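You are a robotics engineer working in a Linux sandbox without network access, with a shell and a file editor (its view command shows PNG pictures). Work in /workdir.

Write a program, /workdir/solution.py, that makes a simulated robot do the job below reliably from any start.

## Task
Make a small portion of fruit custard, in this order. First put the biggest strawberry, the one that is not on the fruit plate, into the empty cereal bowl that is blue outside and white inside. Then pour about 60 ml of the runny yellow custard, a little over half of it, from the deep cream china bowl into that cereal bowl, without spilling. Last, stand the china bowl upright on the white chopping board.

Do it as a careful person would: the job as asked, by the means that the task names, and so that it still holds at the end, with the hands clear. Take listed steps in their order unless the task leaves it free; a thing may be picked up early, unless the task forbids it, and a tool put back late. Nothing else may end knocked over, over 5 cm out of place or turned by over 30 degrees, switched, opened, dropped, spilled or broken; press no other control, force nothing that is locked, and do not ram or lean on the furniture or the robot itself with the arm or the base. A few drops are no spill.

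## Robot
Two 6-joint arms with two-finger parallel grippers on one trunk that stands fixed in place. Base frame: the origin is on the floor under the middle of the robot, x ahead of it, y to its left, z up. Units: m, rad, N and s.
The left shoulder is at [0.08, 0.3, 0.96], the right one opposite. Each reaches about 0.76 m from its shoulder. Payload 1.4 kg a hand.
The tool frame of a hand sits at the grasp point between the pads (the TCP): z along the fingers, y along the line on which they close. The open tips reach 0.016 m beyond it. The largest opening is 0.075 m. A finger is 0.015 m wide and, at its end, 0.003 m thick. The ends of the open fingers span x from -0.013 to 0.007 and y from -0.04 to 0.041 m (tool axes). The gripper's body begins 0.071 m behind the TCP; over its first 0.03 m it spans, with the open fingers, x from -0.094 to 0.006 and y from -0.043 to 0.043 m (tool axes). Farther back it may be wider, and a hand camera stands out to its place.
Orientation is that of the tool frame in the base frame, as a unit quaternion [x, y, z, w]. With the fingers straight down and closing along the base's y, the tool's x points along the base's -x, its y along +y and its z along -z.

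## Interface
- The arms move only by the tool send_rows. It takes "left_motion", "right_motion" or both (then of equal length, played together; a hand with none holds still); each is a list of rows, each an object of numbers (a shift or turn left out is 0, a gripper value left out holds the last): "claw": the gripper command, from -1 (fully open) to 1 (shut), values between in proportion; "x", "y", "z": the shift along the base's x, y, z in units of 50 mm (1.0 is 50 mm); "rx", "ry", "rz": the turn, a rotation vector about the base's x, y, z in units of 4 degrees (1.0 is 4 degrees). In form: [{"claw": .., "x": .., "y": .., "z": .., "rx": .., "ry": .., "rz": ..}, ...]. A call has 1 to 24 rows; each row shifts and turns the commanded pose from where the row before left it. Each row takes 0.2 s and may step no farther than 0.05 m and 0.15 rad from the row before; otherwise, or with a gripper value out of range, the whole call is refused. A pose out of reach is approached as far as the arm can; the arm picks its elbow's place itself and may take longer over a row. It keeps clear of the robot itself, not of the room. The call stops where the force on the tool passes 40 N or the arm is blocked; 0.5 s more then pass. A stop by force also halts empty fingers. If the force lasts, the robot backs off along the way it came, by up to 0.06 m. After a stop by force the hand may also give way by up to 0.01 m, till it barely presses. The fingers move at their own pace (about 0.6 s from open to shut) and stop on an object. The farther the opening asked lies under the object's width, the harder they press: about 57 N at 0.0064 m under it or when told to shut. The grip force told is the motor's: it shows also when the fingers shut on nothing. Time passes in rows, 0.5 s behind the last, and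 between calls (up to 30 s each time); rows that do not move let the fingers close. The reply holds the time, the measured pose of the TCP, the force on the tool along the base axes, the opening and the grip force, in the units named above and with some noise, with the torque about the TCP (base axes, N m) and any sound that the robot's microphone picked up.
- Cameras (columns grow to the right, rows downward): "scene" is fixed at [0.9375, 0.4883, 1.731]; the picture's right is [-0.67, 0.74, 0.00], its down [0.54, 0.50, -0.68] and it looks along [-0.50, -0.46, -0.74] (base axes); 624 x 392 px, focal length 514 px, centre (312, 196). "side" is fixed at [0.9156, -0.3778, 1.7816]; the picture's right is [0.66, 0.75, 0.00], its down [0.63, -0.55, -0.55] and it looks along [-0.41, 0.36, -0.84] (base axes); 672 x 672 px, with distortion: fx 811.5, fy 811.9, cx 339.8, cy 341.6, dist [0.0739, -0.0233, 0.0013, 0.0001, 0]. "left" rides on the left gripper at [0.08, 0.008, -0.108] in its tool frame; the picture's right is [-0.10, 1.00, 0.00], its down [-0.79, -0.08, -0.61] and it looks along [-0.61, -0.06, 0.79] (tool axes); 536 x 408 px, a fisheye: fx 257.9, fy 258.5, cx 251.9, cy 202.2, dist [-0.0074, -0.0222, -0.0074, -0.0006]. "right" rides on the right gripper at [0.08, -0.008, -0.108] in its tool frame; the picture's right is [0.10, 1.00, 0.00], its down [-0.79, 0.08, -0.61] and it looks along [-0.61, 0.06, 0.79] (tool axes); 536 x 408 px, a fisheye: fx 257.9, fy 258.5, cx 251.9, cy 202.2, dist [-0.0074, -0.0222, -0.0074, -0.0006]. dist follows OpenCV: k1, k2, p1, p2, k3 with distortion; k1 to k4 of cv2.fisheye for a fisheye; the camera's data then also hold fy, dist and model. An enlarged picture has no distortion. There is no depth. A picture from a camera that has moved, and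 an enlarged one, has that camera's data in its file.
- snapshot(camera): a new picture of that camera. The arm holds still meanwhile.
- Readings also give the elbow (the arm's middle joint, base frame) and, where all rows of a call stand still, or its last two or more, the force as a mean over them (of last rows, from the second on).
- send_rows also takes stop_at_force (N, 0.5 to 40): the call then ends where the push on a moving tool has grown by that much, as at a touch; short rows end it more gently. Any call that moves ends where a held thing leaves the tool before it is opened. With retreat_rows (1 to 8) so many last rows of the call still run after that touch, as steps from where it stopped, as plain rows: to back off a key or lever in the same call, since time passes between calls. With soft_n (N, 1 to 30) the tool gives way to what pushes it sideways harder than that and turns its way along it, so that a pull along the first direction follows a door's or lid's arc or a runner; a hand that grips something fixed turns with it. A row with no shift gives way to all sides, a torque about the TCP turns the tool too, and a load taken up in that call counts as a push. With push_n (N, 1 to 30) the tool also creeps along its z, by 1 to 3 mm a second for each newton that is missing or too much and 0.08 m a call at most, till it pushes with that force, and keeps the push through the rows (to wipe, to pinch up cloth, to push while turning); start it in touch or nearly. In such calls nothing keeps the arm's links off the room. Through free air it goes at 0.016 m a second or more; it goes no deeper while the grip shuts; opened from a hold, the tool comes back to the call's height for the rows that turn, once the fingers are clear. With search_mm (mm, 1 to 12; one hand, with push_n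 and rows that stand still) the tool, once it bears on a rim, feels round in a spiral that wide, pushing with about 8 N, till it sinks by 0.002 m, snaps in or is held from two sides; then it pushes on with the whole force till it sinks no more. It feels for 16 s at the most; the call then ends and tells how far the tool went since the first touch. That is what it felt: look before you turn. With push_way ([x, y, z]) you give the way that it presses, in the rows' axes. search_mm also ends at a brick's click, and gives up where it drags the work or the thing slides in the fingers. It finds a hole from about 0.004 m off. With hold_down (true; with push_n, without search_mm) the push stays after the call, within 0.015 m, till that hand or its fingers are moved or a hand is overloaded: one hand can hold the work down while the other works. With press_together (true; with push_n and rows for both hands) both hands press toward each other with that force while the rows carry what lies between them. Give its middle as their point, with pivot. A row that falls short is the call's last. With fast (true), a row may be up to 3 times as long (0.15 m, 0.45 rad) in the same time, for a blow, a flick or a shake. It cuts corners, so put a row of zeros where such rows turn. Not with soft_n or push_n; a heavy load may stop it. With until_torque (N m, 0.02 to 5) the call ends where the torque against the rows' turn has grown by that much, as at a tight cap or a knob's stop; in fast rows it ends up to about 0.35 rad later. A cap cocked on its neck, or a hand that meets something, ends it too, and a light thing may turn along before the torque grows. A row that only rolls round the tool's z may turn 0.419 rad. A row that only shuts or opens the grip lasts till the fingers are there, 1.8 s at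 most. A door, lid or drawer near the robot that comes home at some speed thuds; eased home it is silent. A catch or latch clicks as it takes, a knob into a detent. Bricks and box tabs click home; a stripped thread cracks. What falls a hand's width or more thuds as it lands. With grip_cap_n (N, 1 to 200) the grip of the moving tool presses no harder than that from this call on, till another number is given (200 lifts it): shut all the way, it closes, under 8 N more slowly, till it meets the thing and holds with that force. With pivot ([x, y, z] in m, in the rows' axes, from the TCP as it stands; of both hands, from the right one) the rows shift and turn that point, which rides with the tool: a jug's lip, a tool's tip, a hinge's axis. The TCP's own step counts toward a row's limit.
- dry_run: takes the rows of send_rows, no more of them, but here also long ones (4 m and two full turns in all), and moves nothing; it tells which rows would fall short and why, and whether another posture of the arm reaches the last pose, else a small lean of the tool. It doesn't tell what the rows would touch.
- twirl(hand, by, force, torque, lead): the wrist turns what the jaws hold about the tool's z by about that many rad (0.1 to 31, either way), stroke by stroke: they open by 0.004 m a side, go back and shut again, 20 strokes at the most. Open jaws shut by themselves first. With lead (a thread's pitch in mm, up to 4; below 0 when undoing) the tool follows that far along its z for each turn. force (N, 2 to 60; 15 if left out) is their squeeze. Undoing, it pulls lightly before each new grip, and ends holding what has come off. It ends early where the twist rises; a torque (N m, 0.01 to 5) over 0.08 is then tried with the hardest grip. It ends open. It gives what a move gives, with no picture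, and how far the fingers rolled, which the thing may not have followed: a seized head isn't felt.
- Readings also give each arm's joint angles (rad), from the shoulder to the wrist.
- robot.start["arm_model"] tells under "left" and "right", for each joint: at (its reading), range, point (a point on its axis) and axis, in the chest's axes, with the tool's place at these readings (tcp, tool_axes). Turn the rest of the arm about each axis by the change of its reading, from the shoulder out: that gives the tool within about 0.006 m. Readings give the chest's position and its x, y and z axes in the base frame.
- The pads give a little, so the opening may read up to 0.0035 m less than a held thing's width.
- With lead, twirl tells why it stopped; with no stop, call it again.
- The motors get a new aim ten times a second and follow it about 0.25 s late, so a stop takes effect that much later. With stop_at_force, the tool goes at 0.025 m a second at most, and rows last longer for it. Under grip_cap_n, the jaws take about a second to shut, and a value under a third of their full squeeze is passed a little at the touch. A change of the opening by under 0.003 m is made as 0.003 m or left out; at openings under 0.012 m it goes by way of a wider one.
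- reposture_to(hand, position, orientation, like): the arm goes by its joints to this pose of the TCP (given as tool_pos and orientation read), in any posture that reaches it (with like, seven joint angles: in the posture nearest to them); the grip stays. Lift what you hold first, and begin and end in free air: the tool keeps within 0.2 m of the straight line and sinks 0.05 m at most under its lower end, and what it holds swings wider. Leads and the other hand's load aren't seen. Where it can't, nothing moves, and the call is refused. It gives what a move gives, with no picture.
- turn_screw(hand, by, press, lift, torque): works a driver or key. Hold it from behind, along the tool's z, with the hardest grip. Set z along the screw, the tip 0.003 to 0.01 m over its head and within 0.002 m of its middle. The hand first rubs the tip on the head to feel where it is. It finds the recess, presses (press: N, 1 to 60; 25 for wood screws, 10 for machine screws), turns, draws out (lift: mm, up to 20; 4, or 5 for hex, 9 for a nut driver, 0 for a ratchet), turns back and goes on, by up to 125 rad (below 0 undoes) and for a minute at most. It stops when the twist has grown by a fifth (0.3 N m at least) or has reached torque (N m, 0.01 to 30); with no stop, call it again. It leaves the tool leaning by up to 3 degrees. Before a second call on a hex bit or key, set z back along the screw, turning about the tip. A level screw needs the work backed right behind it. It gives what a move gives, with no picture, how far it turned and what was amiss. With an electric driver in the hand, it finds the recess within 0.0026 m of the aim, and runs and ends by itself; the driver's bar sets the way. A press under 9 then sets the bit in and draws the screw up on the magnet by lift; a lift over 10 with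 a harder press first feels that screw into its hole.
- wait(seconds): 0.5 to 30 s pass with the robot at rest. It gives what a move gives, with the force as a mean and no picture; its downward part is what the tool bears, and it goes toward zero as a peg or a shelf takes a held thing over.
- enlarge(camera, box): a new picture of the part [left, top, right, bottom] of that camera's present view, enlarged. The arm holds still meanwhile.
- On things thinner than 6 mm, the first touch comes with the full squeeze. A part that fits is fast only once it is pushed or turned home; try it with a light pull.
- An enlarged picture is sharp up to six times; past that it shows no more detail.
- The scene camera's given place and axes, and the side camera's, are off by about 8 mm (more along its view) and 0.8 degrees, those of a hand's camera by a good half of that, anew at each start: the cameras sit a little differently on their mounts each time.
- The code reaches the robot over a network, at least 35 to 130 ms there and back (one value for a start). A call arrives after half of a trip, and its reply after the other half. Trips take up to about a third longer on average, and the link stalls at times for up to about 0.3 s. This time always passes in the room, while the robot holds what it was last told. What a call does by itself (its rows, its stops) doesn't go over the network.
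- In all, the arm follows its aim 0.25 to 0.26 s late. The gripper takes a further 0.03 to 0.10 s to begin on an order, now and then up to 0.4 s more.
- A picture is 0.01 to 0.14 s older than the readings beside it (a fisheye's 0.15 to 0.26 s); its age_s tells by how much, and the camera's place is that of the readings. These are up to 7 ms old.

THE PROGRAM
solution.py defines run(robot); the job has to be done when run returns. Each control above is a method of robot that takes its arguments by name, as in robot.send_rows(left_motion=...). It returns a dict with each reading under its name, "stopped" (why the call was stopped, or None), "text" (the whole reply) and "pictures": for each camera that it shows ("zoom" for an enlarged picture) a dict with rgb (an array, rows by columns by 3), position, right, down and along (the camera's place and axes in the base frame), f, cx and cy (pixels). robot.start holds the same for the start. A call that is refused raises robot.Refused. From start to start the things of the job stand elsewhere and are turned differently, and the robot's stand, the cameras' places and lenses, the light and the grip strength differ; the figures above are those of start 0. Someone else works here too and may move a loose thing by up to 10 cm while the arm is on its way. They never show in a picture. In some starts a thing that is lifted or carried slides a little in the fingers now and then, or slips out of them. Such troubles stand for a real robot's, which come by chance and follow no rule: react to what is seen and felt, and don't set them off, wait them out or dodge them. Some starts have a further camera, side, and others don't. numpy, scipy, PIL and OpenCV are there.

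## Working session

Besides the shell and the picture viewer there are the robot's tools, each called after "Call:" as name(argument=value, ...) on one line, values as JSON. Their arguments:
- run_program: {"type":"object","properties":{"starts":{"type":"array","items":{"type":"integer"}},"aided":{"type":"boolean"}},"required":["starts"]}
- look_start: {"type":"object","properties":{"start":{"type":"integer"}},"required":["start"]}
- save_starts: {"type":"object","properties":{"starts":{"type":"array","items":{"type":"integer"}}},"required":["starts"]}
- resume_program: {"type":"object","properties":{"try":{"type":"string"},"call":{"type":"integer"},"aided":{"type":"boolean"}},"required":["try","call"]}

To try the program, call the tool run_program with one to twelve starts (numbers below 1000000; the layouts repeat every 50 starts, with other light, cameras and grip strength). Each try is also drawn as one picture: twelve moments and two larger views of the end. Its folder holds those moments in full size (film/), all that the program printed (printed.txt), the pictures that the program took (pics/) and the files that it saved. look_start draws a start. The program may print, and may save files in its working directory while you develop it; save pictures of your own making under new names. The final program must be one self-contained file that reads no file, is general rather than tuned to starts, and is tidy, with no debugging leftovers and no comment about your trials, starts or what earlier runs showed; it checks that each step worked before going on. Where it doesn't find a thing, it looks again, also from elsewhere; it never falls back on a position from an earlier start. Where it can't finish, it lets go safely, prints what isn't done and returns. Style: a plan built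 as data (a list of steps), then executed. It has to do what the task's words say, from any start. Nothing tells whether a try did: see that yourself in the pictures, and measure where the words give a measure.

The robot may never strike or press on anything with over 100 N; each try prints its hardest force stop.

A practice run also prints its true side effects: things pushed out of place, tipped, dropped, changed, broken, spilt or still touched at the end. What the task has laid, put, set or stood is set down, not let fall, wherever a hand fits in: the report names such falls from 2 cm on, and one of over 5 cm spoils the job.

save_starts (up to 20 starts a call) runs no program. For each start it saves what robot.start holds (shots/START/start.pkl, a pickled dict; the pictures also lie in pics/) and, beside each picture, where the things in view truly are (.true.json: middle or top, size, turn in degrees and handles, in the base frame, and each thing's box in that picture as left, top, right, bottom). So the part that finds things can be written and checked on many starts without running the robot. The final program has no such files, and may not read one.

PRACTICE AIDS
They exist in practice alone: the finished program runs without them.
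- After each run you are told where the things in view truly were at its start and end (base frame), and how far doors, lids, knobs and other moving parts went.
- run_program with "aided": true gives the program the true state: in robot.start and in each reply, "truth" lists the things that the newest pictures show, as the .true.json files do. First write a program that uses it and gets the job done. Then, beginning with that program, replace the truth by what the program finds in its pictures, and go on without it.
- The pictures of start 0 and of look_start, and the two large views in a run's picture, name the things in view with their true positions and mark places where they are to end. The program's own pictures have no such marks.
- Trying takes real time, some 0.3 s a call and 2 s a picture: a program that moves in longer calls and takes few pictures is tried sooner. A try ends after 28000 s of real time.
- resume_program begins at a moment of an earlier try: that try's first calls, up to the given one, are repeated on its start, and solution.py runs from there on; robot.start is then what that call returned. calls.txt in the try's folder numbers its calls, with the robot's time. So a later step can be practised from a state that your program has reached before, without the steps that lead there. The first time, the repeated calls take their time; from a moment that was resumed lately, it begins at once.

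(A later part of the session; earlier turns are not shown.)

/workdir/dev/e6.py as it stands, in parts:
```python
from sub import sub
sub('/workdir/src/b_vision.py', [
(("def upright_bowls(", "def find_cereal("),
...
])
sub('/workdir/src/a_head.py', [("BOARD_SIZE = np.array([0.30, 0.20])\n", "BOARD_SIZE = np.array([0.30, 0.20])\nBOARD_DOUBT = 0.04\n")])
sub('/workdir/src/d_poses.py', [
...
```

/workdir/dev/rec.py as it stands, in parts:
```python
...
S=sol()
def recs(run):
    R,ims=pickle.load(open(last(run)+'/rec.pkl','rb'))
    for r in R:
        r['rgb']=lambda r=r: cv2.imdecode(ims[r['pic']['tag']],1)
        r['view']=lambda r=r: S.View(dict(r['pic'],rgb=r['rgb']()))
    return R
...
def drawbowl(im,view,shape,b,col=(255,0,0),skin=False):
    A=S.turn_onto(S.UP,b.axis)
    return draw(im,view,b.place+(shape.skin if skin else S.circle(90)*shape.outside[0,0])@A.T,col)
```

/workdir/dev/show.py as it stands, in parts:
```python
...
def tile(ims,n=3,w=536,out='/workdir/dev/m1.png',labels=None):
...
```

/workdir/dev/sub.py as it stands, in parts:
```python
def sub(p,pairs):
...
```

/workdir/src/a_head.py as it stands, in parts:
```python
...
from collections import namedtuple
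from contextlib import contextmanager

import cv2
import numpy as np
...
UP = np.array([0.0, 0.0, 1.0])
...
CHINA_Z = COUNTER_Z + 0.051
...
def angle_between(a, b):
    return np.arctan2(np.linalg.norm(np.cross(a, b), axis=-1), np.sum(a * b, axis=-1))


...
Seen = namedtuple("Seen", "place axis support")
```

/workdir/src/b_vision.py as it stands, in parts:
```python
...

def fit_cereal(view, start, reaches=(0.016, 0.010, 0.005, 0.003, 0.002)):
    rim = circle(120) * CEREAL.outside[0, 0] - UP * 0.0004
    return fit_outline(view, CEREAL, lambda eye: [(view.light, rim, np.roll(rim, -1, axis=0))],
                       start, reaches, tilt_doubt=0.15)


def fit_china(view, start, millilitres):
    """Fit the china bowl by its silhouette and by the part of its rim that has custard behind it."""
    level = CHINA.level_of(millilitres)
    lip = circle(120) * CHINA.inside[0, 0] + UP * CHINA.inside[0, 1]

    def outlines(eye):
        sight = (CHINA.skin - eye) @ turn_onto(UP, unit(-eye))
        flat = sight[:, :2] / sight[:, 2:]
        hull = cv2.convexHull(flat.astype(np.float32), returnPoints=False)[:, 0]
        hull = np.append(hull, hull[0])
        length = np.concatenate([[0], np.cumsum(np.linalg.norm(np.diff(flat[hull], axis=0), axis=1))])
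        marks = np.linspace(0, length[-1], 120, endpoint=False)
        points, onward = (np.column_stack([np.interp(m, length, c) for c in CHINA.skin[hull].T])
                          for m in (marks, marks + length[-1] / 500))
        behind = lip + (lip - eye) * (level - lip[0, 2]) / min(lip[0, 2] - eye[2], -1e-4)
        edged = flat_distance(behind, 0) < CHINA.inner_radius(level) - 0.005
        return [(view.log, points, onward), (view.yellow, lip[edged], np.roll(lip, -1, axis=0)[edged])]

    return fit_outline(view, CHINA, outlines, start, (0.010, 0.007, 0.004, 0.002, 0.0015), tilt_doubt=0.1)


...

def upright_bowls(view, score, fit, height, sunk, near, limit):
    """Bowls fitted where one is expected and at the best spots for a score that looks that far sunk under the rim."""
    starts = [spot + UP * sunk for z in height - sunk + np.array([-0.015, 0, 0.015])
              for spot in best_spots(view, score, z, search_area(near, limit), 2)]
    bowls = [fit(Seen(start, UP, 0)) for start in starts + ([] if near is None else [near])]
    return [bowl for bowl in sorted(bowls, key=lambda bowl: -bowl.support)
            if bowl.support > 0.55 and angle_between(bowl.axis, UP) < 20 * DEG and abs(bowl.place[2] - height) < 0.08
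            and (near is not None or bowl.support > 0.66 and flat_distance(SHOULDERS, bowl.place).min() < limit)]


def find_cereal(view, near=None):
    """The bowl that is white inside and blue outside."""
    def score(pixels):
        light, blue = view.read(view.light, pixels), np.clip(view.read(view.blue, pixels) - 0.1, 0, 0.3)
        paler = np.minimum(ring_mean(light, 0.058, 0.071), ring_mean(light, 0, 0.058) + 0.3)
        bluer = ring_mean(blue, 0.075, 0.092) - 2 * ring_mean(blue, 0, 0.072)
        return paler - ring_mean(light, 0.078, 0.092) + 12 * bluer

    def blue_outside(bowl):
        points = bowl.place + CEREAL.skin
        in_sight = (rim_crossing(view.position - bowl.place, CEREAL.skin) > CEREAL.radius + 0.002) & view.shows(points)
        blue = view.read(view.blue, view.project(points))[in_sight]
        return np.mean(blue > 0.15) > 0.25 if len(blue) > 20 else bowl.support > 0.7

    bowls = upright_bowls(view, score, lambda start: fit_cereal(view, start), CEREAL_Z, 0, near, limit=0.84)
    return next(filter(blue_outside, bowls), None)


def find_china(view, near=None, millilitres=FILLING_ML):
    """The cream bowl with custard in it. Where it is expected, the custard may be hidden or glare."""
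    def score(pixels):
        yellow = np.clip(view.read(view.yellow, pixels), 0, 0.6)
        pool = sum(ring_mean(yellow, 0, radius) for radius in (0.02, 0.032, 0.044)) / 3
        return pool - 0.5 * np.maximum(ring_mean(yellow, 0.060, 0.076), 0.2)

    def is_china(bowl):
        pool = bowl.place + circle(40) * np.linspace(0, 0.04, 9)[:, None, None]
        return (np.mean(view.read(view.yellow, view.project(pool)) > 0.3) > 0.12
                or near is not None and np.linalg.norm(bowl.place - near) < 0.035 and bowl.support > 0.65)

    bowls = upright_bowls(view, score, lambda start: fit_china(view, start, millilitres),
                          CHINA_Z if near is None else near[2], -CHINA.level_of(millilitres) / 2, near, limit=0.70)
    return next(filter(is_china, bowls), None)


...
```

```bash
cd /workdir; sed -n 300,560p src/e_job.py; cat src/z_debug.py; cat dev/sum.sh; cat dev/rec.py
```

```text
        raise Trouble("the grip on the china bowl gives way")

    def raise_china(self):
        """Bring the held bowl up to the height at which it passes over the other things."""
        hand, missing = self.hand, CARRY_Z - self.held_china().place[2]
        if missing > 0.012:
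            hand.settle(aloft(hand, hand.position, missing), hand.axes, tolerance=0.005)
        self.must_hold(CHINA_BOWL)

    def carry_china(self, rims, worth):
        """Carry the china bowl to above the best of these places; gives the pose in which it stands there."""
        hand = self.hand
        position, axes = standing_pose(hand, self.grip, rims, worth, self.obstacles(CEREAL_BOWL, BOARD))
        self.raise_china()
        hand.settle(aloft(hand, position, CARRY_Z - rims[0, 2]), axes, step=0.014, turn=0.04, tolerance=0.008)
        self.must_hold(CHINA_BOWL)
        return position, axes

    def set_china_down(self, position, axes):
        hand, rim_height = self.hand, (position + axes @ self.grip.place)[2]
        hand.glide(aloft(hand, position, 0.04), axes, step=0.008)
        hand.settle(position + UP * LANDING, axes, step=0.005, tolerance=0.004)
        hand.touch_down(position[2])
        self.seen[CHINA_BOWL] = Seen(at_height(self.held_china().place, rim_height), UP, 1.0)
        self.let_go()

    def put_china_back(self):
        self.level_china()
        self.set_china_down(*self.carry_china(self.taken_from[None], np.zeros(1)))

    def put_loose_china_back(self):
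        """A bowl that has slid far in the fingers is put down, to be taken anew."""
        if self.loose and self.still_holds(CHINA_BOWL):
            self.regrips += 1
            self.put_china_back()

    # The custard

    def watch_china(self):
        """A close view of the held china bowl from the left hand, with the bowl as that view shows it."""
        place = self.held_china().place
        view = self.left.look_closely(place + circle(16) * 0.085)
        china = self.find(CHINA_BOWL, view, place)
        if china is None:
            raise Trouble("the left hand does not see the china bowl")
        return view, china

    def aim(self):
        """Bring the upright china bowl to its pouring place, by what the left hand sees of both bowls."""
        hand = self.hand
        self.watch_cereal()
        for _ in range(6):
            cereal = self.seen[CEREAL_BOWL].place
            try:
                self.pour = pour_plan(hand, self.grip, cereal)
            except OutOfReach:
                self.loose = True
                raise
            hand.settle(*pouring(hand, self.grip, self.pour, 0.0), step=0.012, turn=0.04, tolerance=0.003)
            self.must_hold(CHINA_BOWL)
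            self.watch_cereal()
            held, china = self.held_china(), self.watch_china()[1]
            miss = china.place - held.place - (self.seen[CEREAL_BOWL].place - cereal)
            offset = at_height(held.place - china.place, 0)
            self.left.shift = self.left.shift + offset
            self.seen[CEREAL_BOWL] = Seen(self.seen[CEREAL_BOWL].place + offset, UP, 1.0)
            self.grip = hand.grip_on(china._replace(place=china.place + offset))
            self.last_width = hand.reading("width")
            self.loose = self.regrips < MOST_REGRIPS and (
                self.last_width < min(0.0054, self.first_width - 0.0008)
                or angle_between(self.grip.axis, china_pinch(hand).axis) > 14 * DEG)
            if self.loose or np.linalg.norm(miss) < 0.006 and angle_between(china.axis, UP) < 3 * DEG:
                return
        raise Trouble("the china bowl does not get over the cereal bowl")

    def tip(self, tilt, pace):
        """Tilt the china bowl about its lip by pace (rad) in a row, making up piece by piece for the arm's lag."""
        hand = self.hand
        for end in np.linspace(self.tilt, tilt, int(abs(tilt - self.tilt) / (5 * pace)) + 2)[1:]:
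            if end > self.tilt and self.has_slid():
                return
            tilts = np.linspace(self.tilt, end, int(abs(end - self.tilt) / pace) + 2)
            positions, axes = pouring(hand, self.grip, self.pour, tilts)
            self.tilt = end
            hand.follow(positions + np.outer(np.linspace(0, 0.7, len(tilts)), positions[0] - hand.position), axes)

    def level_china(self):
        if self.tilt:
            self.tip(0.0, 2.5 * DEG)

    def gauge(self):
        """Read how much the upright china bowl holds, once the custard lies still."""
        readings = []
        while len(readings) < 2 or abs(readings[-1] - readings[-2]) > 2:
            self.hand.wait(1.5)
            view, china = self.watch_china()
            readings.append(custard_in(view, CHINA, china, UP))
            if readings[-1] is None or len(readings) > 5:
                raise Trouble("the custard's level cannot be read")
        self.custard = np.mean(readings[-2:])
        self.filling = self.filling or self.custard

    def poured(self):
        return self.filling - self.custard if self.filling else 0.0

    def pour_once(self, tilt):
        """Tilt the china bowl that far till it stops running, and bring it upright again.

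        Gives the tilt that was reached, or None where the bowl slid in the fingers.
        """
        hand = self.hand
        self.tip(20 * DEG, 2 * DEG)
        self.tip(tilt, 0.8 * DEG)
        if not self.has_slid():
            hand.glide(*pouring(hand, self.grip, self.pour, tilt), step=0.003, turn=0.8 * DEG)
        for _ in range(3):
            if not self.has_slid():
                hand.wait(0.7)
        reached = angle_between(self.held_china().axis, UP)
        self.tip(max(self.tilt - 12 * DEG, 0), 2.5 * DEG)
        hand.wait(1.5)
        self.level_china()
        return None if self.has_slid() else reached

    def pour_portion(self):
        """Pour a little less than is missing and read the level, till it is near enough."""
        self.level_china()
        tilt = None
        for _ in range(8):
            self.aim()
            if self.filling or not self.loose:
                self.gauge()
            if self.poured() > PORTION_ML - NEAR_ENOUGH_ML:
                return
            if self.loose:
                raise Trouble("the china bowl has slid too far in the fingers")
            if tilt is None:
                tilt = TYPICAL_TILT + (TYPICAL_ML - self.custard - FIRST_DOUBT_ML) / ML_PER_TILT
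            helping = PORTION_ML - self.poured() - AFTERFLOW_ML
            tilt = self.pour_once(min(tilt + helping / ML_PER_TILT, MOST_TILT))
        raise Trouble("the custard does not run out")

    def portion_is_in(self):
        if self.poured() <= PORTION_ML - NEAR_ENOUGH_ML:
            return False
        view, cereal = self.watch_cereal()
        return custard_in(view, CEREAL, cereal, cereal.axis) is not None

    # The china bowl's last place

    def carry_china_to_board(self):
        """Carry the china bowl to above the board, and make sure that the board is still under it."""
        self.locate(BOARD)
        for _ in range(3):
            board = self.seen[BOARD]
            pose = self.carry_china(*places_on(board))
            self.note(BOARD, self.fixed_views())
            if flat_distance(self.seen[BOARD].place, board.place) < BOARD_DOUBT:
                self.seen[BOARD] = board
                return pose
        raise Trouble("the chopping board does not stay where it is seen")

    def stand_china(self):
        """Stand the china bowl on the board; where that is out of reach, the left hand takes over on the counter."""
        if self.hand is self.right and self.still_holds(CHINA_BOWL):
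            self.level_china()
            self.left.withdraw(aside=0.5)
            try:
                return self.set_china_down(*self.carry_china_to_board())
            except OutOfReach:
                places = places_between(self.taken_from, self.seen[BOARD], self.seen[CEREAL_BOWL].place)
                self.set_china_down(*self.carry_china(*places))
        if not self.still_holds(CHINA_BOWL):
            self.hand.withdraw(aside=0.5)
            self.locate(BOARD, CHINA_BOWL)
            self.hand = self.left if flat_distance(self.seen[CHINA_BOWL].place, SHOULDERS[0]) < 0.67 else self.right
            self.take_china()
        self.set_china_down(*self.carry_china_to_board())

    def china_is_on_board(self):
        if self.still_holds(CHINA_BOWL):
            return False
        self.hand.withdraw(aside=0.5)
        for views in self.outlooks():
            margins = [board_margin(board, on_level(view, china.place, BOARD_Z + CHINA.height)) for view in views
                       if (china := self.find(CHINA_BOWL, view, self.seen[CHINA_BOWL].place))
                       and (board := find_board(view, self.seen[BOARD].place))]
            if margins:
                return np.mean(margins) > LEAST_MARGIN - 0.006
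        return False

    # Ending

    def clear_hands(self):
        """Put back whatever is still held, and take both hands away from the counter."""
        hand = self.hand
        if self.still_holds(CHINA_BOWL):
            self.put_china_back()
        elif self.still_holds(BERRY):
            position, axes = berry_grip_pose(hand, self.taken_from, self.obstacles(CEREAL_BOWL, CHINA_BOWL))
            hand.rise()
            hand.travel(position + UP * BERRY_HOVER, axes)
            hand.come_down(position, axes)
        if hand.holds:
            self.let_go()
        for hand in (self.right, self.left):
            hand.withdraw()

    def hands_are_clear(self):
        return all(not hand.holds and np.abs(hand.posture - hand.rest).max() < 0.25 for hand in (self.left, self.right))


# ---------------------------------------------------------------- the plan

Step = namedtuple("Step", "aim actions check tries")
PLAN = [
    Step("find the things", [Job.survey], Job.has_seen_all, tries=2),
    Step("put the strawberry into the cereal bowl",
         [Job.draw_cereal_nearer, Job.take_berry, Job.lay_berry, Job.align_cameras], Job.berry_is_in, tries=5),
    Step("pour 60 ml of custard into the cereal bowl",
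         [Job.put_loose_china_back, Job.draw_cereal_nearer, Job.take_china, Job.pour_portion],
         Job.portion_is_in, tries=10),
    Step("stand the china bowl on the chopping board", [Job.stand_china], Job.china_is_on_board, tries=6),
]
ENDING = Step("clear the hands", [Job.clear_hands], Job.hands_are_clear, tries=3)


@contextmanager
def reporting_trouble(job, step):
    try:
        yield
    except (Trouble, job.robot.Refused) as trouble:
        print(f"Trouble while trying to {step.aim}: {trouble}.")


def carry_out(job, step):
    """Do a step till its check holds or its tries are used up."""
    for _ in range(step.tries):
        with reporting_trouble(job, step):
            for action in step.actions:
                action(job)
        with reporting_trouble(job, step):
            if step.check(job):
                return True
    return False


def run(robot):
    job = Job(robot)
    undone = list(PLAN)
    while undone and carry_out(job, undone[0]):
        undone.pop(0)
    if not carry_out(job, ENDING):
        undone.append(ENDING)
    for step in undone:
        print(f"Not done: {step.aim}.")
    if not undone:
        print(f"Done, with about {job.poured():.0f} ml of custard poured.")


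# ---------------------------------------------------------------- DEV ONLY
import pickle, time, traceback
np.set_printoptions(suppress=True, linewidth=200, precision=3)
_LOG = open('log.txt', 'w'); _REC = []; _S = {}
def _log(*a): print('%6.1f' % _S.get('t', 0), *a, file=_LOG, flush=True)
def _mm(v): return '[' + ' '.join('%.1f' % (1000 * x) for x in v) + ']'
def _truth(key):
    for t in _S.get('truth') or []:
        if key in t['name'] and 'centre' in t and 'size' in t: return np.array(t['centre']), t.get('tilt')
    return None, None
class _Spy:
    def __init__(s, r): s.r = r; s.start = r.start; s.Refused = r.Refused; s.n = 0; _S['truth'] = r.start.get('truth')
    def __getattr__(s, name):
        def call(**k):
            r = getattr(s.r, name)(**k); s.n += 1
            _S['t'] = r.get('time_s', _S.get('t', 0)); _S['n'] = s.n
            if r.get('truth'): _S['truth'] = r['truth']
            _S['side'] = sd = 'left' if _S.get('job') and _S['job'].hand.side == 'left' else 'right'
            w = r.get(sd + '_width')
            if sd + '_tool_pos' in r: _S.setdefault('trail', []).append(np.array(r[sd + '_tool_pos']))
            if w is not None:
                if 0.00025 < abs(w - _S.get('w', w)) and max(w, _S['w']) < 0.045: _log('   WIDTH call', s.n, name, _S['w'], '->', w, r[sd + '_tool_pos'])
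                _S['w'] = w
            for key in ('big straw', 'cereal bowl', 'china', 'board'):
                t = _truth(key)[0]; o = _S.setdefault('pos', {}).get(key)
                if t is not None:
                    if o is not None and np.linalg.norm(t - o) > 0.004 and not (key in ('big straw', 'china') and (w or _S.get('w', 1)) < 0.045 and max(t[2], o[2]) > 0.93): _log('   MOVED', key, _mm(t - o), 'call', s.n, name, 'hand', r.get(sd + '_tool_pos'))
                    _S['pos'][key] = t
            if name == 'send_rows':
                odd = [l for l in r['text'].split('\n') if not l.startswith(('time_s', 'left_', 'right_', 'chest', 'right joints allow', 'left joints allow'))]
                if odd or r['stopped']: _log('   ! call', s.n, r['stopped'], odd)
            for cam, p in r.get('pictures', {}).items(): p['tag'] = '%03d_%s' % (s.n, k.get('camera'))
            return r
        return call
_vinit = View.__init__
def _vi(s, p): _vinit(s, p); s.pic = p
View.__init__ = _vi
def _wrapfind(name, key=None, dz=0):
    f = globals()[name]
    def g(view, *a, **k):
        _S['depth'] = _S.get('depth', 0) + 1
        r = f(view, *a, **k); _S['depth'] -= 1
        if _S['depth'] == 0:
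            txt = r
            if isinstance(r, Seen):
                txt = '%s tilt %.1f sup %.2f' % (_mm(r.place), angle_between(r.axis, UP) / DEG, r.support); t, tl = _truth(key)
                if t is not None: txt += ' err %s truetilt %s' % (_mm(r.place - t - UP * dz), tl)
            _log('    ', name, view.pic.get('tag'), txt)
            pic = {k2: v for k2, v in view.pic.items() if k2 != 'rgb'}; pic.update(position=view.position, right=view.axes[:, 0], down=view.axes[:, 1], along=view.axes[:, 2])
            _S.setdefault('ims', {}).setdefault(pic.get('tag'), cv2.imencode('.png', view.pic['rgb'])[1])
            cl = lambda x: tuple(x) if isinstance(x, Seen) else ('CEREAL' if x is CEREAL else 'CHINA' if x is CHINA else x)
            _REC.append(dict(f=name, pic=pic, args=[cl(x) for x in a], out=cl(r), truth=_truth(key) if key else None))
        return r
    globals()[name] = g
for _a in (('find_berry', 'big straw'), ('find_cereal', 'cereal bowl', 0.034), ('find_china', 'china', 0.025), ('find_board', 'board', 0.006), ('fit_china', 'china', 0.025), ('fit_cereal', 'cereal bowl', 0.034), ('custard_in',), ('berry_in',)): _wrapfind(*_a)
for _k, _f in list(FINDERS.items()): FINDERS[_k] = globals()[_f.__name__]
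def _wrapm(cls, name, after):
    f = getattr(cls, name)
    def g(s, *a, **k):
        n = _S.get('n', 0); _S['n0'] = len(_S.setdefault('trail', []))
        try: r = f(s, *a, **k)
        except Exception as e: _log('  X', name, repr(e)); raise
        _log(' ', name, '(calls %d-%d)' % (n + 1, _S.get('n', 0)), after(s, r, *a)); return r
    setattr(cls, name, g); return g
def _tt(key): t, tl = _truth(key); return '' if t is None else ' TRUE %s %s tilt %s' % (key, _mm(t), tl)
_wrapm(Hand, 'settle', lambda s, r, p, A, *a: '%s to %s miss %s %s elbow %.2f' % (s.side, _mm(p), _mm(s.position - p), (rotvec(s.axes @ A.T) / DEG).round(1), s.posture[2]) + (' trail ' + ' '.join(_mm(q + s.shift - p) for q in _S['trail'][_S['n0']:-1]) if len(_S['trail']) - _S['n0'] > 2 else ''))
_wrapm(Hand, 'come_down', lambda s, r, p, A: 'miss %s' % _mm(s.position - p) + (' HELD UP' if s.position[2] - p[2] > 0.004 else ''))
_wrapm(Hand, 'swing', lambda s, r, q: '%s at %s dq %s' % (s.side, _mm(s.position), (s.posture - q).round(2)))
_wrapm(Hand, 'shut', lambda s, r, f: '%s at %s width %.4f force %.1f' % (s.side, _mm(s.position), s.reading('width'), s.reading('gripper_force')) + _tt('big straw') + _tt('china'))
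_wrapm(Hand, 'touch_down', lambda s, r, h: 'z-h ' + ' '.join('%.0f' % (1000 * (q[2] + s.shift[2] - h)) for q in _S['trail'][_S['n0'] - 1:]) + _tt('china'))
_wrapm(Hand, 'level_by', lambda s, r, *a: '%s lean %s shift %s' % (s.side, (rotvec(s.lean) / DEG).round(1), _mm(s.shift)))
_open = Hand.open
def _op(s, *a): _log('  before open', _mm(s.position), 'w %.4f' % s.reading('width'), _tt('big straw'), _tt('china'), _tt('cereal bowl')); _open(s, *a)
Hand.open = _op
_wrapm(Job, 'tip', lambda s, r, t, p: 'to %.1f read %.1f' % (t / DEG, angle_between(s.held_china().axis, UP) / DEG) + _tt('china'))
_wait = Hand.wait
def _wt(s, t):
    _wait(s, t); j = _S['job']
    if t == 0.7: _log('   hold read %.1f want %.1f w %.4f' % (angle_between(j.held_china().axis, UP) / DEG, j.tilt / DEG, s.reading('width')), _tt('china'))
Hand.wait = _wt
_wrapm(Job, 'align_cameras', lambda s, r: ' '.join(k + _mm(v) for k, v in s.camera_shifts.items()))
_wrapm(Job, 'gauge', lambda s, r: 'CUSTARD %.1f POURED %.1f' % (s.custard, s.poured()))
_wrapm(Job, 'aim', lambda s, r: ('LOOSE ' if s.loose else '') + 'grip %s %s target %s yaw %.0f lip %.0f lean %s' % (_mm(s.grip.place), s.grip.axis, _mm(s.pour.target), (s.pour.yaw - s.right.arm.bearing(s.pour.target)) / DEG, s.pour.lip / DEG, (rotvec(s.right.lean) / DEG).round(1)) + _tt('cereal bowl'))
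def _wrapplan(name):
    f = globals()[name]
    def g(hand, *a):
        p, A = f(hand, *a); _log('   ', name, _mm(p), 'pitch %.0f roll %.0f' % (angle_between(A[:, 2], -UP) / DEG, np.arcsin(A[2, 1]) / DEG), 'rel', _mm(p - a[0]) if isinstance(a[0], np.ndarray) else ''); return p, A
    globals()[name] = g
for _a in ('berry_grip_pose', 'berry_release_pose', 'rim_grip_pose', 'standing_pose'): _wrapplan(_a)
_co = carry_out
def carry_out(job, step):
    _S['job'] = job
    _log('STEP', step.aim, 'call', _S.get('n', 0)); r = _co(job, step); _log('STEP result', r); return r
_run = run
def run(robot):
    t = time.process_time()
    try: _run(_Spy(robot))
    except Exception: _log(traceback.format_exc()); raise
    finally:
        _log('cpu %.0f' % (time.process_time() - t)); pickle.dump((_REC, _S.get('ims')), open('rec.pkl', 'wb'))
#!/bin/sh
# sum.sh RUN : short summary of logs
for d in /workdir/runs/$1*; do echo "== $(basename $d)"; grep -E "WIDTH|MOVED|CUSTARD|  X |  ! |touch_down|HELD UP|Traceback|Error|result False" $d/log.txt | grep -v "WIDTH.*0.0[0-9]* -> 0.0[1-4]\|WIDTH.* 0.0[1-4][0-9]* -> 0.00" | sed 's/(calls [0-9-]*)//;s/  */ /g' | cut -c1-${2:-130}; done
import sys,pickle,glob,numpy as np,cv2,importlib.util,types
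sys.path.insert(0,'/workdir/dev')
from show import tile,last
np.set_printoptions(suppress=True,linewidth=200,precision=3)
def sol():
    src=''.join(open(f).read() for f in sorted(glob.glob('/workdir/src/[a-y]_*.py')))
    m=types.ModuleType('S'); exec(compile(src,'S','exec'),m.__dict__); return m
S=sol()
def recs(run):
    R,ims=pickle.load(open(last(run)+'/rec.pkl','rb'))
    for r in R:
        r['rgb']=lambda r=r: cv2.imdecode(ims[r['pic']['tag']],1)
        r['view']=lambda r=r: S.View(dict(r['pic'],rgb=r['rgb']()))
    return R
def draw(im,view,pts,col=(255,0,0)):
    for p in view.project(pts.reshape(-1,3)):
        if np.all(np.abs(p)<5000): cv2.circle(im,(int(p[0]*16),int(p[1]*16)),10,col,-1,cv2.LINE_AA,4)
    return im
def drawbowl(im,view,shape,b,col=(255,0,0),skin=False):
    A=S.turn_onto(S.UP,b.axis)
    return draw(im,view,b.place+(shape.skin if skin else S.circle(90)*shape.outside[0,0])@A.T,col)
```

```bash
cd /workdir; grep -n "find_china\|level_by\|rim_grip\|  X \|STEP" runs/025_start1135/log.txt | cut -c1-200 | head -70; cat dev/show.py
```

```text
1:   0.0 STEP find the things call 0
8:   0.0      find_china 001_scene [465.3 -238.4 987.8] tilt 1.4 sup 0.93 err [15.3 10.6 36.8] truetilt 0
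9:   0.0      find_china 002_side [450.7 -247.8 956.0] tilt 0.1 sup 1.00 err [0.7 1.2 5.0] truetilt 0
10:   0.0 STEP result True
11:   0.0 STEP put the strawberry into the cereal bowl call 2
17:   8.8   level_by (calls 8-7) right lean [0. 0. 0.] shift [0.0 0.0 1.5]
21:  11.5   level_by (calls 11-10) right lean [-0. -0. -0.] shift [0.0 0.0 2.3]
32:  26.6   level_by (calls 21-20) right lean [ 3.5 -0.7 -3.6] shift [0.0 0.0 3.1]
45:  55.0   level_by (calls 36-35) left lean [-0.4 -0.7  0.6] shift [0.0 0.0 -12.3]
48:  55.0 STEP result True
49:  55.0 STEP pour 60 ml of custard into the cereal bowl call 36
51:  56.4      find_china 038_scene [459.2 -235.3 984.2] tilt 0.5 sup 0.90 err [9.2 13.7 33.2] truetilt 0
52:  56.4      find_china 039_side [455.4 -256.5 956.5] tilt 0.4 sup 1.00 err [5.4 -7.5 5.5] truetilt 0
54:  58.5     rim_grip_pose [434.7 -303.7 935.0] pitch 58 roll 19 rel [-18.3 -45.4 -16.0]
57:  61.7      find_china 043_right [454.0 -250.4 946.7] tilt 2.9 sup 0.94 err [4.0 -1.4 -4.3] truetilt 0
58:  61.7   level_by (calls 44-43) right lean [ 2.2 -3.3 -3.6] shift [0.0 0.0 4.4]
59:  61.7     rim_grip_pose [439.8 -296.5 935.0] pitch 58 roll 19 rel [-17.5 -45.8 -16.0]
61:  64.0      find_china 045_right None
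62:  65.6     rim_grip_pose [439.8 -296.5 935.0] pitch 58 roll 19 rel [-17.5 -45.8 -16.0]
65:  67.2      find_china 049_right [456.4 -252.0 951.1] tilt 0.3 sup 0.93 err [6.4 -3.0 0.1] truetilt 0
66:  67.2   level_by (calls 50-49) right lean [ 2.  -3.4 -3.3] shift [0.0 0.0 3.8]
67:  67.2     rim_grip_pose [439.0 -297.4 935.0] pitch 58 roll 19 rel [-17.6 -45.7 -16.0]
69:  70.2      find_china 052_right None
70:  71.9     rim_grip_pose [439.0 -297.4 935.0] pitch 58 roll 19 rel [-17.6 -45.7 -16.0]
73:  73.5      find_china 056_right [456.9 -251.3 951.2] tilt 0.2 sup 0.92 err [6.9 -2.3 0.2] truetilt 0
74:  73.5   level_by (calls 57-56) right lean [ 2.  -3.2 -3.2] shift [0.0 0.0 3.6]
75:  73.5     rim_grip_pose [439.2 -296.9 935.0] pitch 58 roll 19 rel [-17.6 -45.7 -16.0]
77:  76.3      find_china 059_right None
78:  78.0     rim_grip_pose [439.2 -296.9 935.0] pitch 58 roll 19 rel [-17.6 -45.7 -16.0]
81:  79.7      find_china 063_right [456.5 -250.1 950.8] tilt 0.1 sup 0.92 err [6.5 -1.1 -0.2] truetilt 0
82:  79.7   level_by (calls 64-63) right lean [ 2.  -3.3 -3.3] shift [0.0 0.0 3.8]
83:  79.7     rim_grip_pose [439.1 -296.0 935.0] pitch 58 roll 19 rel [-17.5 -45.8 -16.0]
85:  82.6      find_china 066_right None
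86:  84.3     rim_grip_pose [439.1 -296.0 935.0] pitch 58 roll 19 rel [-17.5 -45.8 -16.0]
89:  88.2      find_china 071_scene [459.2 -235.4 984.1] tilt 0.6 sup 0.90 err [9.2 13.6 33.1] truetilt 0
90:  88.2      find_china 072_side [455.4 -256.5 956.6] tilt 0.4 sup 1.00 err [5.4 -7.5 5.6] truetilt 0
92:  89.8     rim_grip_pose [434.8 -303.7 935.0] pitch 58 roll 19 rel [-18.3 -45.4 -16.0]
95:  93.0      find_china 076_right [457.4 -250.4 950.9] tilt 0.2 sup 0.93 err [7.4 -1.4 -0.1] truetilt 0
96:  93.0   level_by (calls 77-76) right lean [ 2.1 -3.2 -3.3] shift [0.0 0.0 4.2]
97:  93.0     rim_grip_pose [439.8 -296.2 935.0] pitch 58 roll 19 rel [-17.5 -45.8 -16.0]
99:  95.2      find_china 078_right None
100:  96.7     rim_grip_pose [439.8 -296.2 935.0] pitch 58 roll 19 rel [-17.5 -45.8 -16.0]
103:  98.3      find_china 082_right [456.2 -250.8 951.1] tilt 0.2 sup 0.94 err [6.2 -1.8 0.1] truetilt 0
104:  98.3   level_by (calls 83-82) right lean [ 2.  -3.3 -3.2] shift [0.0 0.0 3.9]
105:  98.3     rim_grip_pose [438.9 -296.5 935.0] pitch 58 roll 19 rel [-17.5 -45.8 -16.0]
107: 101.3      find_china 085_right [411.3 -239.5 970.3] tilt 1.9 sup 0.57 err [-38.7 9.5 19.3] truetilt 0
108: 101.3   level_by (calls 86-85) right lean [ 1.2 -5.1 -3.3] shift [0.0 0.0 -15.1]
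109: 103.1     rim_grip_pose [393.0 -284.8 935.0] pitch 58 roll 19 rel [-18.6 -45.3 -16.0]
112: 104.9      find_china 089_right [458.4 -252.6 935.0] tilt 1.8 sup 0.95 err [8.4 -3.6 -16.0] truetilt 0
113: 104.9   level_by (calls 90-89) right lean [ 1.8 -3.4 -3. ] shift [0.0 0.0 3.8]
114: 104.9     rim_grip_pose [438.3 -297.5 935.0] pitch 58 roll 19 rel [-17.6 -45.7 -16.0]
117: 107.3      find_china 092_right [457.3 -251.6 951.4] tilt 0.4 sup 0.94 err [7.3 -2.6 0.4] truetilt 0
118: 107.3   level_by (calls 93-92) right lean [ 2.  -3.2 -3.3] shift [0.0 0.0 4.0]
119: 107.3     rim_grip_pose [439.3 -297.6 935.0] pitch 58 roll 19 rel [-17.7 -45.7 -16.0]
121: 109.5      find_china 094_right [451.6 -250.8 953.7] tilt 4.3 sup 0.68 err [1.6 -1.8 2.7] truetilt 0
122: 109.5   level_by (calls 95-94) right lean [ 3.9 -4.7 -6.8] shift [0.0 0.0 4.8]
123: 109.5     rim_grip_pose [433.9 -298.6 935.0] pitch 58 roll 19 rel [-17.7 -45.7 -16.0]
132: 125.5   level_by (calls 108-107) left lean [-0.4 -0.6  0.4] shift [0.0 0.0 -11.8]
136: 132.0   level_by (calls 112-111) left lean [-0.5 -0.6  0.5] shift [0.0 0.0 -11.8]
138: 132.0      find_china 113_left [635.8 -107.2 1036.2] tilt 5.5 sup 0.78 err [3.8 -5.2 -2.8] truetilt 6
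141: 134.6   level_by (calls 116-115) left lean [-0.4 -0.6  0.4] shift [4.9 4.4 -12.0]
143: 134.6      find_china 117_left [644.5 -96.8 1038.6] tilt 0.5 sup 0.80 err [9.5 2.2 -2.4] truetilt 1
145: 137.6      find_china 119_left [644.6 -97.2 1038.9] tilt 0.4 sup 0.78 err [8.6 1.8 -2.1] truetilt 1
147: 140.2      find_china 121_left [644.9 -97.3 1038.6] tilt 0.5 sup 0.75 err [8.9 0.7 -3.4] truetilt 1
158: 166.3   level_by (calls 140-139) left lean [-0.5 -0.6  0.4] shift [5.1 3.6 -11.9]
162: 168.1   level_by (calls 143-142) left lean [-0.4 -0.5  0.3] shift [5.1 3.6 -12.2]
164: 168.1      find_china 144_left [645.1 -96.0 1041.9] tilt 0.6 sup 0.77 err [9.1 1.0 -3.1] truetilt 1
166: 171.2      find_china 146_left [646.5 -98.9 1042.0] tilt 0.7 sup 0.80 err [10.5 -1.9 -3.0] truetilt 1
168: 173.8      find_china 148_left [646.5 -98.8 1042.1] tilt 0.7 sup 0.79 err [10.5 -1.8 -2.9] truetilt 1
179: 201.2   level_by (calls 168-167) left lean [-0.4 -0.6  0.5] shift [6.3 1.0 -12.0]
import sys,pickle,glob,numpy as np,cv2
def tile(ims,n=3,w=536,out='/workdir/dev/m1.png',labels=None):
    T=[]
    for i,im in enumerate(ims):
        s=w/im.shape[1]; t=cv2.resize(np.ascontiguousarray(im),None,fx=s,fy=s,interpolation=cv2.INTER_AREA) if s!=1 else im.copy()
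        if labels: cv2.putText(t,str(labels[i]),(4,16),0,0.5,(255,0,255),1)
        T.append(t)
    rows=[]
    for i in range(0,len(T),n):
        h=max(t.shape[0] for t in T[i:i+n]); r=np.zeros((h,w*n,3),np.uint8)
        for j,t in enumerate(T[i:i+n]): r[:t.shape[0],j*w:j*w+t.shape[1]]=t
        rows.append(r)
    cv2.imwrite(out,np.vstack(rows)[:,:,::-1])
def last(pat='*'): return sorted(glob.glob(f'/workdir/runs/{pat}'))[-1]
```

```bash
cd /workdir/dev; cat > t40.py <<'E'
from rec import *
R=recs('025_start1135')
ims=[];lab=[]
for r in R:
    if r['f']=='find_china' and r['pic']['tag'] in ('043_right','045_right','052_right','085_right','094_right','092_right'):
        v=r['view'](); im=r['rgb']().copy()
        near=r['args'][0]
        drawbowl(im,v,S.CHINA,S.Seen(near,S.UP,0),(0,255,0))
        f=S.fit_china(v,S.Seen(near,S.UP,0),110)
        drawbowl(im,v,S.CHINA,f,(255,0,0))
        print(r['pic']['tag'],near,f, S.angle_between(f.axis,S.UP)/S.DEG)
        ims.append(im);lab.append(r['pic']['tag'])
tile(ims,3,labels=lab)
E
python t40.py
```

```text
043_right [ 0.453 -0.258  0.951] Seen(place=array([ 0.454, -0.25 ,  0.947]), axis=array([ 0.05 , -0.006,  0.999]), support=np.float64(0.9154929577464789)) 2.9073432076817416
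045_right [ 0.457 -0.251  0.951] Seen(place=array([ 0.452, -0.25 ,  0.954]), axis=array([ 0.011, -0.067,  0.998]), support=np.float64(0.6416666666666667)) 3.8881949642306073
052_right [ 0.457 -0.252  0.951] Seen(place=array([ 0.452, -0.25 ,  0.953]), axis=array([ 0.006, -0.067,  0.998]), support=np.float64(0.6166666666666667)) 3.858568861139504
085_right [ 0.456 -0.251  0.951] Seen(place=array([ 0.452, -0.25 ,  0.953]), axis=array([ 0.022, -0.059,  0.998]), support=np.float64(0.5833333333333334)) 3.5975777584182764
092_right [ 0.456 -0.252  0.951] Seen(place=array([ 0.457, -0.252,  0.951]), axis=array([-0.005, -0.004,  1.   ]), support=np.float64(0.9370629370629371)) 0.4010846329255485
094_right [ 0.457 -0.252  0.951] Seen(place=array([ 0.452, -0.251,  0.954]), axis=array([ 0.001, -0.076,  0.997]), support=np.float64(0.6583333333333333)) 4.3362965156993845
```

View /workdir/dev/m1.png

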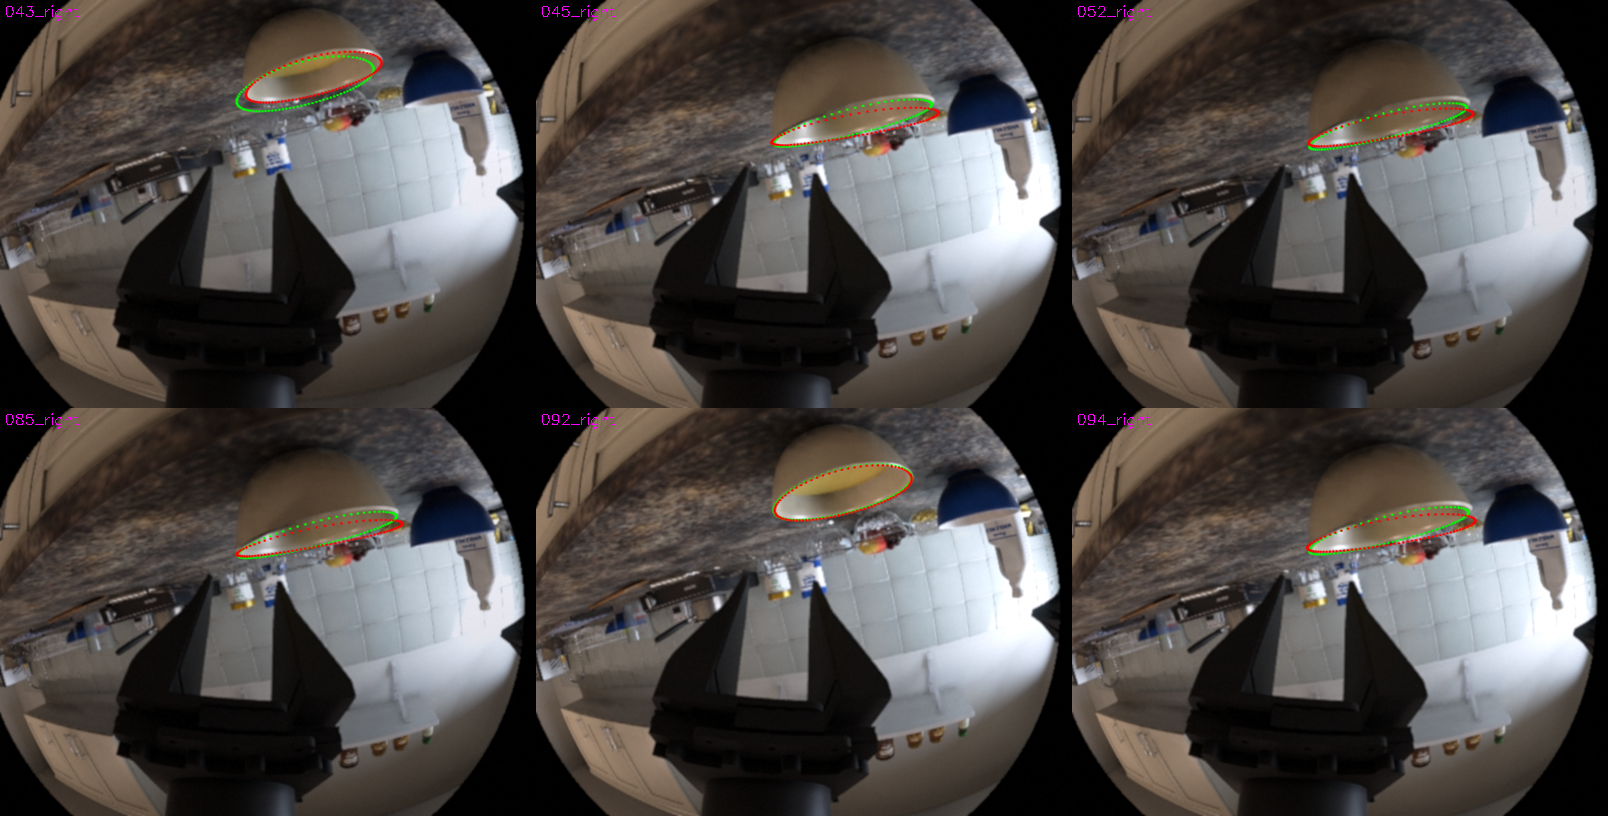

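```bash
cd /workdir/dev; cp ../src/b_vision.py b_vision_ctx5.py; cat sub.py; python - <<'E'
from sub import sub
sub('/workdir/src/b_vision.py',[
("""def fit_cereal(view, start, reaches=(0.016, 0.010, 0.005, 0.003, 0.002)):
""","""def fit_cereal(view, start, reaches):
"""),
("""def fit_china(view, start, millilitres):
""","""def fit_china(view, start, reaches, millilitres):
"""),
("start, (0.010, 0.007, 0.004, 0.002, 0.0015), tilt_doubt=0.1)","start, reaches, tilt_doubt=0.1)"),
("""def upright_bowls(view, score, fit, height, sunk, near, limit):
    \"\"\"Bowls fitted where one is expected and at the best spots for a score that looks that far sunk under the rim.\"\"\"
""","""def upright_bowls(view, score, fit, reaches, height, sunk, near, limit):
    \"\"\"Bowls fitted where one is expected and at the best spots for a score that looks that far sunk under the rim.

    The expected place is also tried with the short reaches alone, which clutter behind the bowl cannot lead astray.
    \"\"\"
"""),
("""    bowls = [fit(Seen(start, UP, 0)) for start in starts + ([] if near is None else [near])]
""","""    bowls = [fit(Seen(start, UP, 0), reaches) for start in starts]
    if near is not None:
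        bowls += [fit(Seen(near, UP, 0), reaches[first:]) for first in (0, 2)]
"""),
("""    bowls = upright_bowls(view, score, lambda start: fit_cereal(view, start), CEREAL_Z, 0, near, limit=0.84)
""","""    bowls = upright_bowls(view, score, partial(fit_cereal, view), (0.016, 0.010, 0.005, 0.003, 0.002),
                          CEREAL_Z, 0, near, limit=0.84)
"""),
("""    bowls = upright_bowls(view, score, lambda start: fit_china(view, start, millilitres),
                          CHINA_Z""","""    bowls = upright_bowls(view, score, partial(fit_china, view, millilitres=millilitres),
                          (0.010, 0.007, 0.004, 0.002, 0.0015),
                          CHINA_Z"""),
])
sub('/workdir/src/a_head.py',[("from contextlib import contextmanager\n","from contextlib import contextmanager\nfrom functools import partial\n")])
E
cat > t41.py <<'E'
from rec import *
import glob,os,sys
pats=sys.argv[1:]
for d in sorted(sum([glob.glob('/workdir/runs/'+p) for p in pats],[])):
    if not os.path.exists(d+'/rec.pkl'): continue
    R=recs(os.path.basename(d)); out=[]
    prev=None
    for r in R:
        tag=r['pic']['tag']
        if r['f']=='find_china' and tag and 'right' in tag:
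            v=r['view'](); a=r['args']
            f=S.find_china(v,*a); o=r['out']
            s=lambda x:'None' if x is None else '%.2f/%.1f/%.0f'%(x[2],S.angle_between(x[1],S.UP)/S.DEG,1000*np.linalg.norm(x[0]-a[0]))
            out.append('%s %s%s'%(tag[:3],s(o),'' if s(o)==s(f) else '->'+s(f)))
    print(os.path.basename(d),' | '.join(out),flush=True)
E
(python t41.py '021*' '025*' > o1.txt &  python t41.py '022*' '020*' '019*' > o2.txt; wait); cat o1.txt o2.txt
```

```text
def sub(p,pairs):
    s=open(p).read()
    for a,b in pairs:
        if isinstance(a,tuple):
            i=s.index(a[0]); j=s.index(a[1],i) if a[1] else len(s); s=s[:i]+b+s[j:]
        else:
            assert s.count(a)==1,(a,s.count(a)); s=s.replace(a,b)
    open(p,'w').write(s)
021_start15 063 0.95/0.5/7->0.96/0.5/7 | 066 0.86/0.7/4->0.88/0.6/4
021_start16 039 0.99/1.8/5 | 041 0.76/9.1/4
021_start17 048 0.98/1.9/10 | 050 0.88/0.2/1
021_start18 072 0.82/1.6/7 | 075 0.87/0.5/3
021_start19 044 0.97/2.1/5 | 046 0.83/0.3/3->0.85/0.3/3
021_start20 048 0.91/3.2/9 | 052 0.77/0.7/1
021_start21 042 0.96/2.0/7 | 045 0.93/0.2/3
021_start22 042 0.96/1.4/4 | 045 0.76/0.8/1->0.78/0.7/1
025_start1034 046 0.90/1.8/4 | 048 0.82/0.6/1
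025_start1135 043 0.94/2.9/9 | 045 None->0.79/0.2/1 | 049 0.93/0.3/2 | 052 None->0.75/0.2/2 | 056 0.92/0.2/0 | 059 None->0.77/0.4/2 | 063 0.92/0.1/1 | 066 None | 076 0.93/0.2/9 | 078 None->0.79/0.4/1 | 082 0.94/0.2/1 | 085 0.57/1.9/50->0.76/0.1/1 | 089 0.95/1.8/51 | 092 0.94/0.4/1 | 094 0.68/4.3/6->0.83/0.2/2
025_start1236 047 0.94/2.1/9 | 049 0.87/9.5/4
025_start1337 042 0.99/1.2/8 | 045 0.73/3.5/4->0.88/0.2/2
025_start224 047 0.95/1.5/7 | 049 0.82/0.9/3
025_start325 067 0.89/0.5/7 | 070 0.72/12.1/3->0.85/0.6/3
025_start831 041 0.94/2.2/9 | 044 0.80/0.2/2
025_start933 046 0.97/1.8/13 | 048 0.85/1.2/1
020_start2 010 0.95/4.9/26 | 013 0.76/1.3/2->0.84/0.3/2 | 065 0.95/1.2/7 | 068 0.74/1.3/0->0.75/1.3/0 | 119 0.96/1.4/7 | 122 0.77/1.3/1->0.78/0.6/1 | 174 0.92/1.2/7 | 177 0.78/1.6/2 | 232 0.92/1.5/7 | 235 0.82/0.2/2->0.83/0.2/2 | 284 0.96/0.1/6 | 287 0.80/0.5/1->0.86/0.4/1 | 340 0.96/0.4/7 | 343 0.77/1.4/3->0.88/0.2/2 | 399 0.91/1.9/8 | 402 0.82/0.4/1 | 454 0.94/0.2/6 | 457 0.85/0.3/2
020_start6 010 0.98/4.3/20 | 013 0.77/0.5/1->0.80/0.5/1 | 063 0.96/0.8/10 | 065 None->0.81/0.5/1 | 069 0.96/0.2/1 | 072 0.79/0.3/2->0.80/0.4/2 | 128 0.97/0.6/8 | 131 0.84/0.6/2 | 171 0.97/0.3/8 | 173 0.80/0.3/1 | 222 0.96/0.4/8->0.97/0.4/8 | 225 None->0.80/0.5/2 | 229 0.99/0.1/0 | 232 0.78/0.5/2 | 281 0.96/0.6/8 | 284 0.84/0.6/2 | 335 0.98/0.5/9 | 337 None->0.73/0.1/1 | 341 0.96/0.2/2 | 344 0.75/0.5/2->0.77/0.5/1 | 398 0.99/0.5/9 | 401 0.77/0.7/2->0.76/0.7/2 | 457 0.97/0.7/8->0.96/0.7/8 | 460 0.76/0.6/1->0.78/0.7/1
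020_start8 010 0.94/2.3/15 | 013 0.86/0.2/3 | 066 0.90/0.4/12->0.92/0.4/12 | 068 0.84/0.4/3->0.86/0.4/3 | 124 0.91/0.3/12 | 129 0.82/0.2/3 | 182 0.92/0.2/13 | 185 0.85/0.2/4 | 238 0.93/0.3/13 | 241 0.87/0.4/4 | 297 0.93/0.2/12 | 301 0.82/0.4/4->0.82/0.5/4 | 356 0.92/0.4/13 | 358 0.89/0.3/3->0.90/0.3/3 | 413 0.91/0.3/13 | 416 0.88/0.5/3 | 469 0.91/0.7/12 | 472 0.86/0.4/4->0.88/0.5/4
020_start9 010 0.76/7.6/23 | 013 0.99/0.5/4 | 016 0.93/0.3/0 | 069 0.93/0.7/21 | 072 0.94/0.1/4->0.95/0.1/4 | 075 0.88/0.4/1 | 127 0.97/0.3/21 | 130 0.98/0.5/4->0.99/0.5/4 | 132 0.95/0.2/2 | 152 0.93/0.8/21 | 155 0.88/0.9/4 | 216 0.92/0.7/22 | 219 0.97/0.4/2 | 222 0.92/0.3/2 | 280 0.98/0.7/21 | 283 0.99/0.5/3 | 286 0.91/0.2/1->0.92/0.2/1 | 339 0.96/0.5/20 | 342 0.88/0.7/4 | 396 0.85/0.9/22 | 399 0.97/0.6/3 | 402 0.87/0.4/1 | 454 0.92/0.7/24 | 457 0.99/0.4/1 | 459 0.93/0.3/0
022_start123 044 0.97/1.6/6 | 046 0.82/0.5/1
022_start224 
022_start325 054 0.87/1.2/5 | 056 0.92/0.2/2 | 072 0.97/0.3/4 | 074 0.93/0.2/2->0.94/0.2/2 | 090 0.99/0.3/5 | 092 0.98/0.2/2 | 187 0.93/0.2/4 | 189 0.91/0.1/3 | 204 None | 209 None | 214 None | 219 None | 243 None | 263 None | 273 None
022_start427 043 0.90/1.6/3 | 045 0.84/0.1/1
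022_start528 045 0.99/1.0/9 | 047 0.89/0.3/1->0.91/0.3/1
022_start629 047 0.94/2.7/9 | 049 0.76/1.8/2
022_start730 039 0.98/0.9/6 | 041 0.95/0.1/2
022_start831 049 0.92/1.9/8 | 052 0.82/0.6/2 | 099 0.93/0.5/6 | 101 0.88/0.4/2
```

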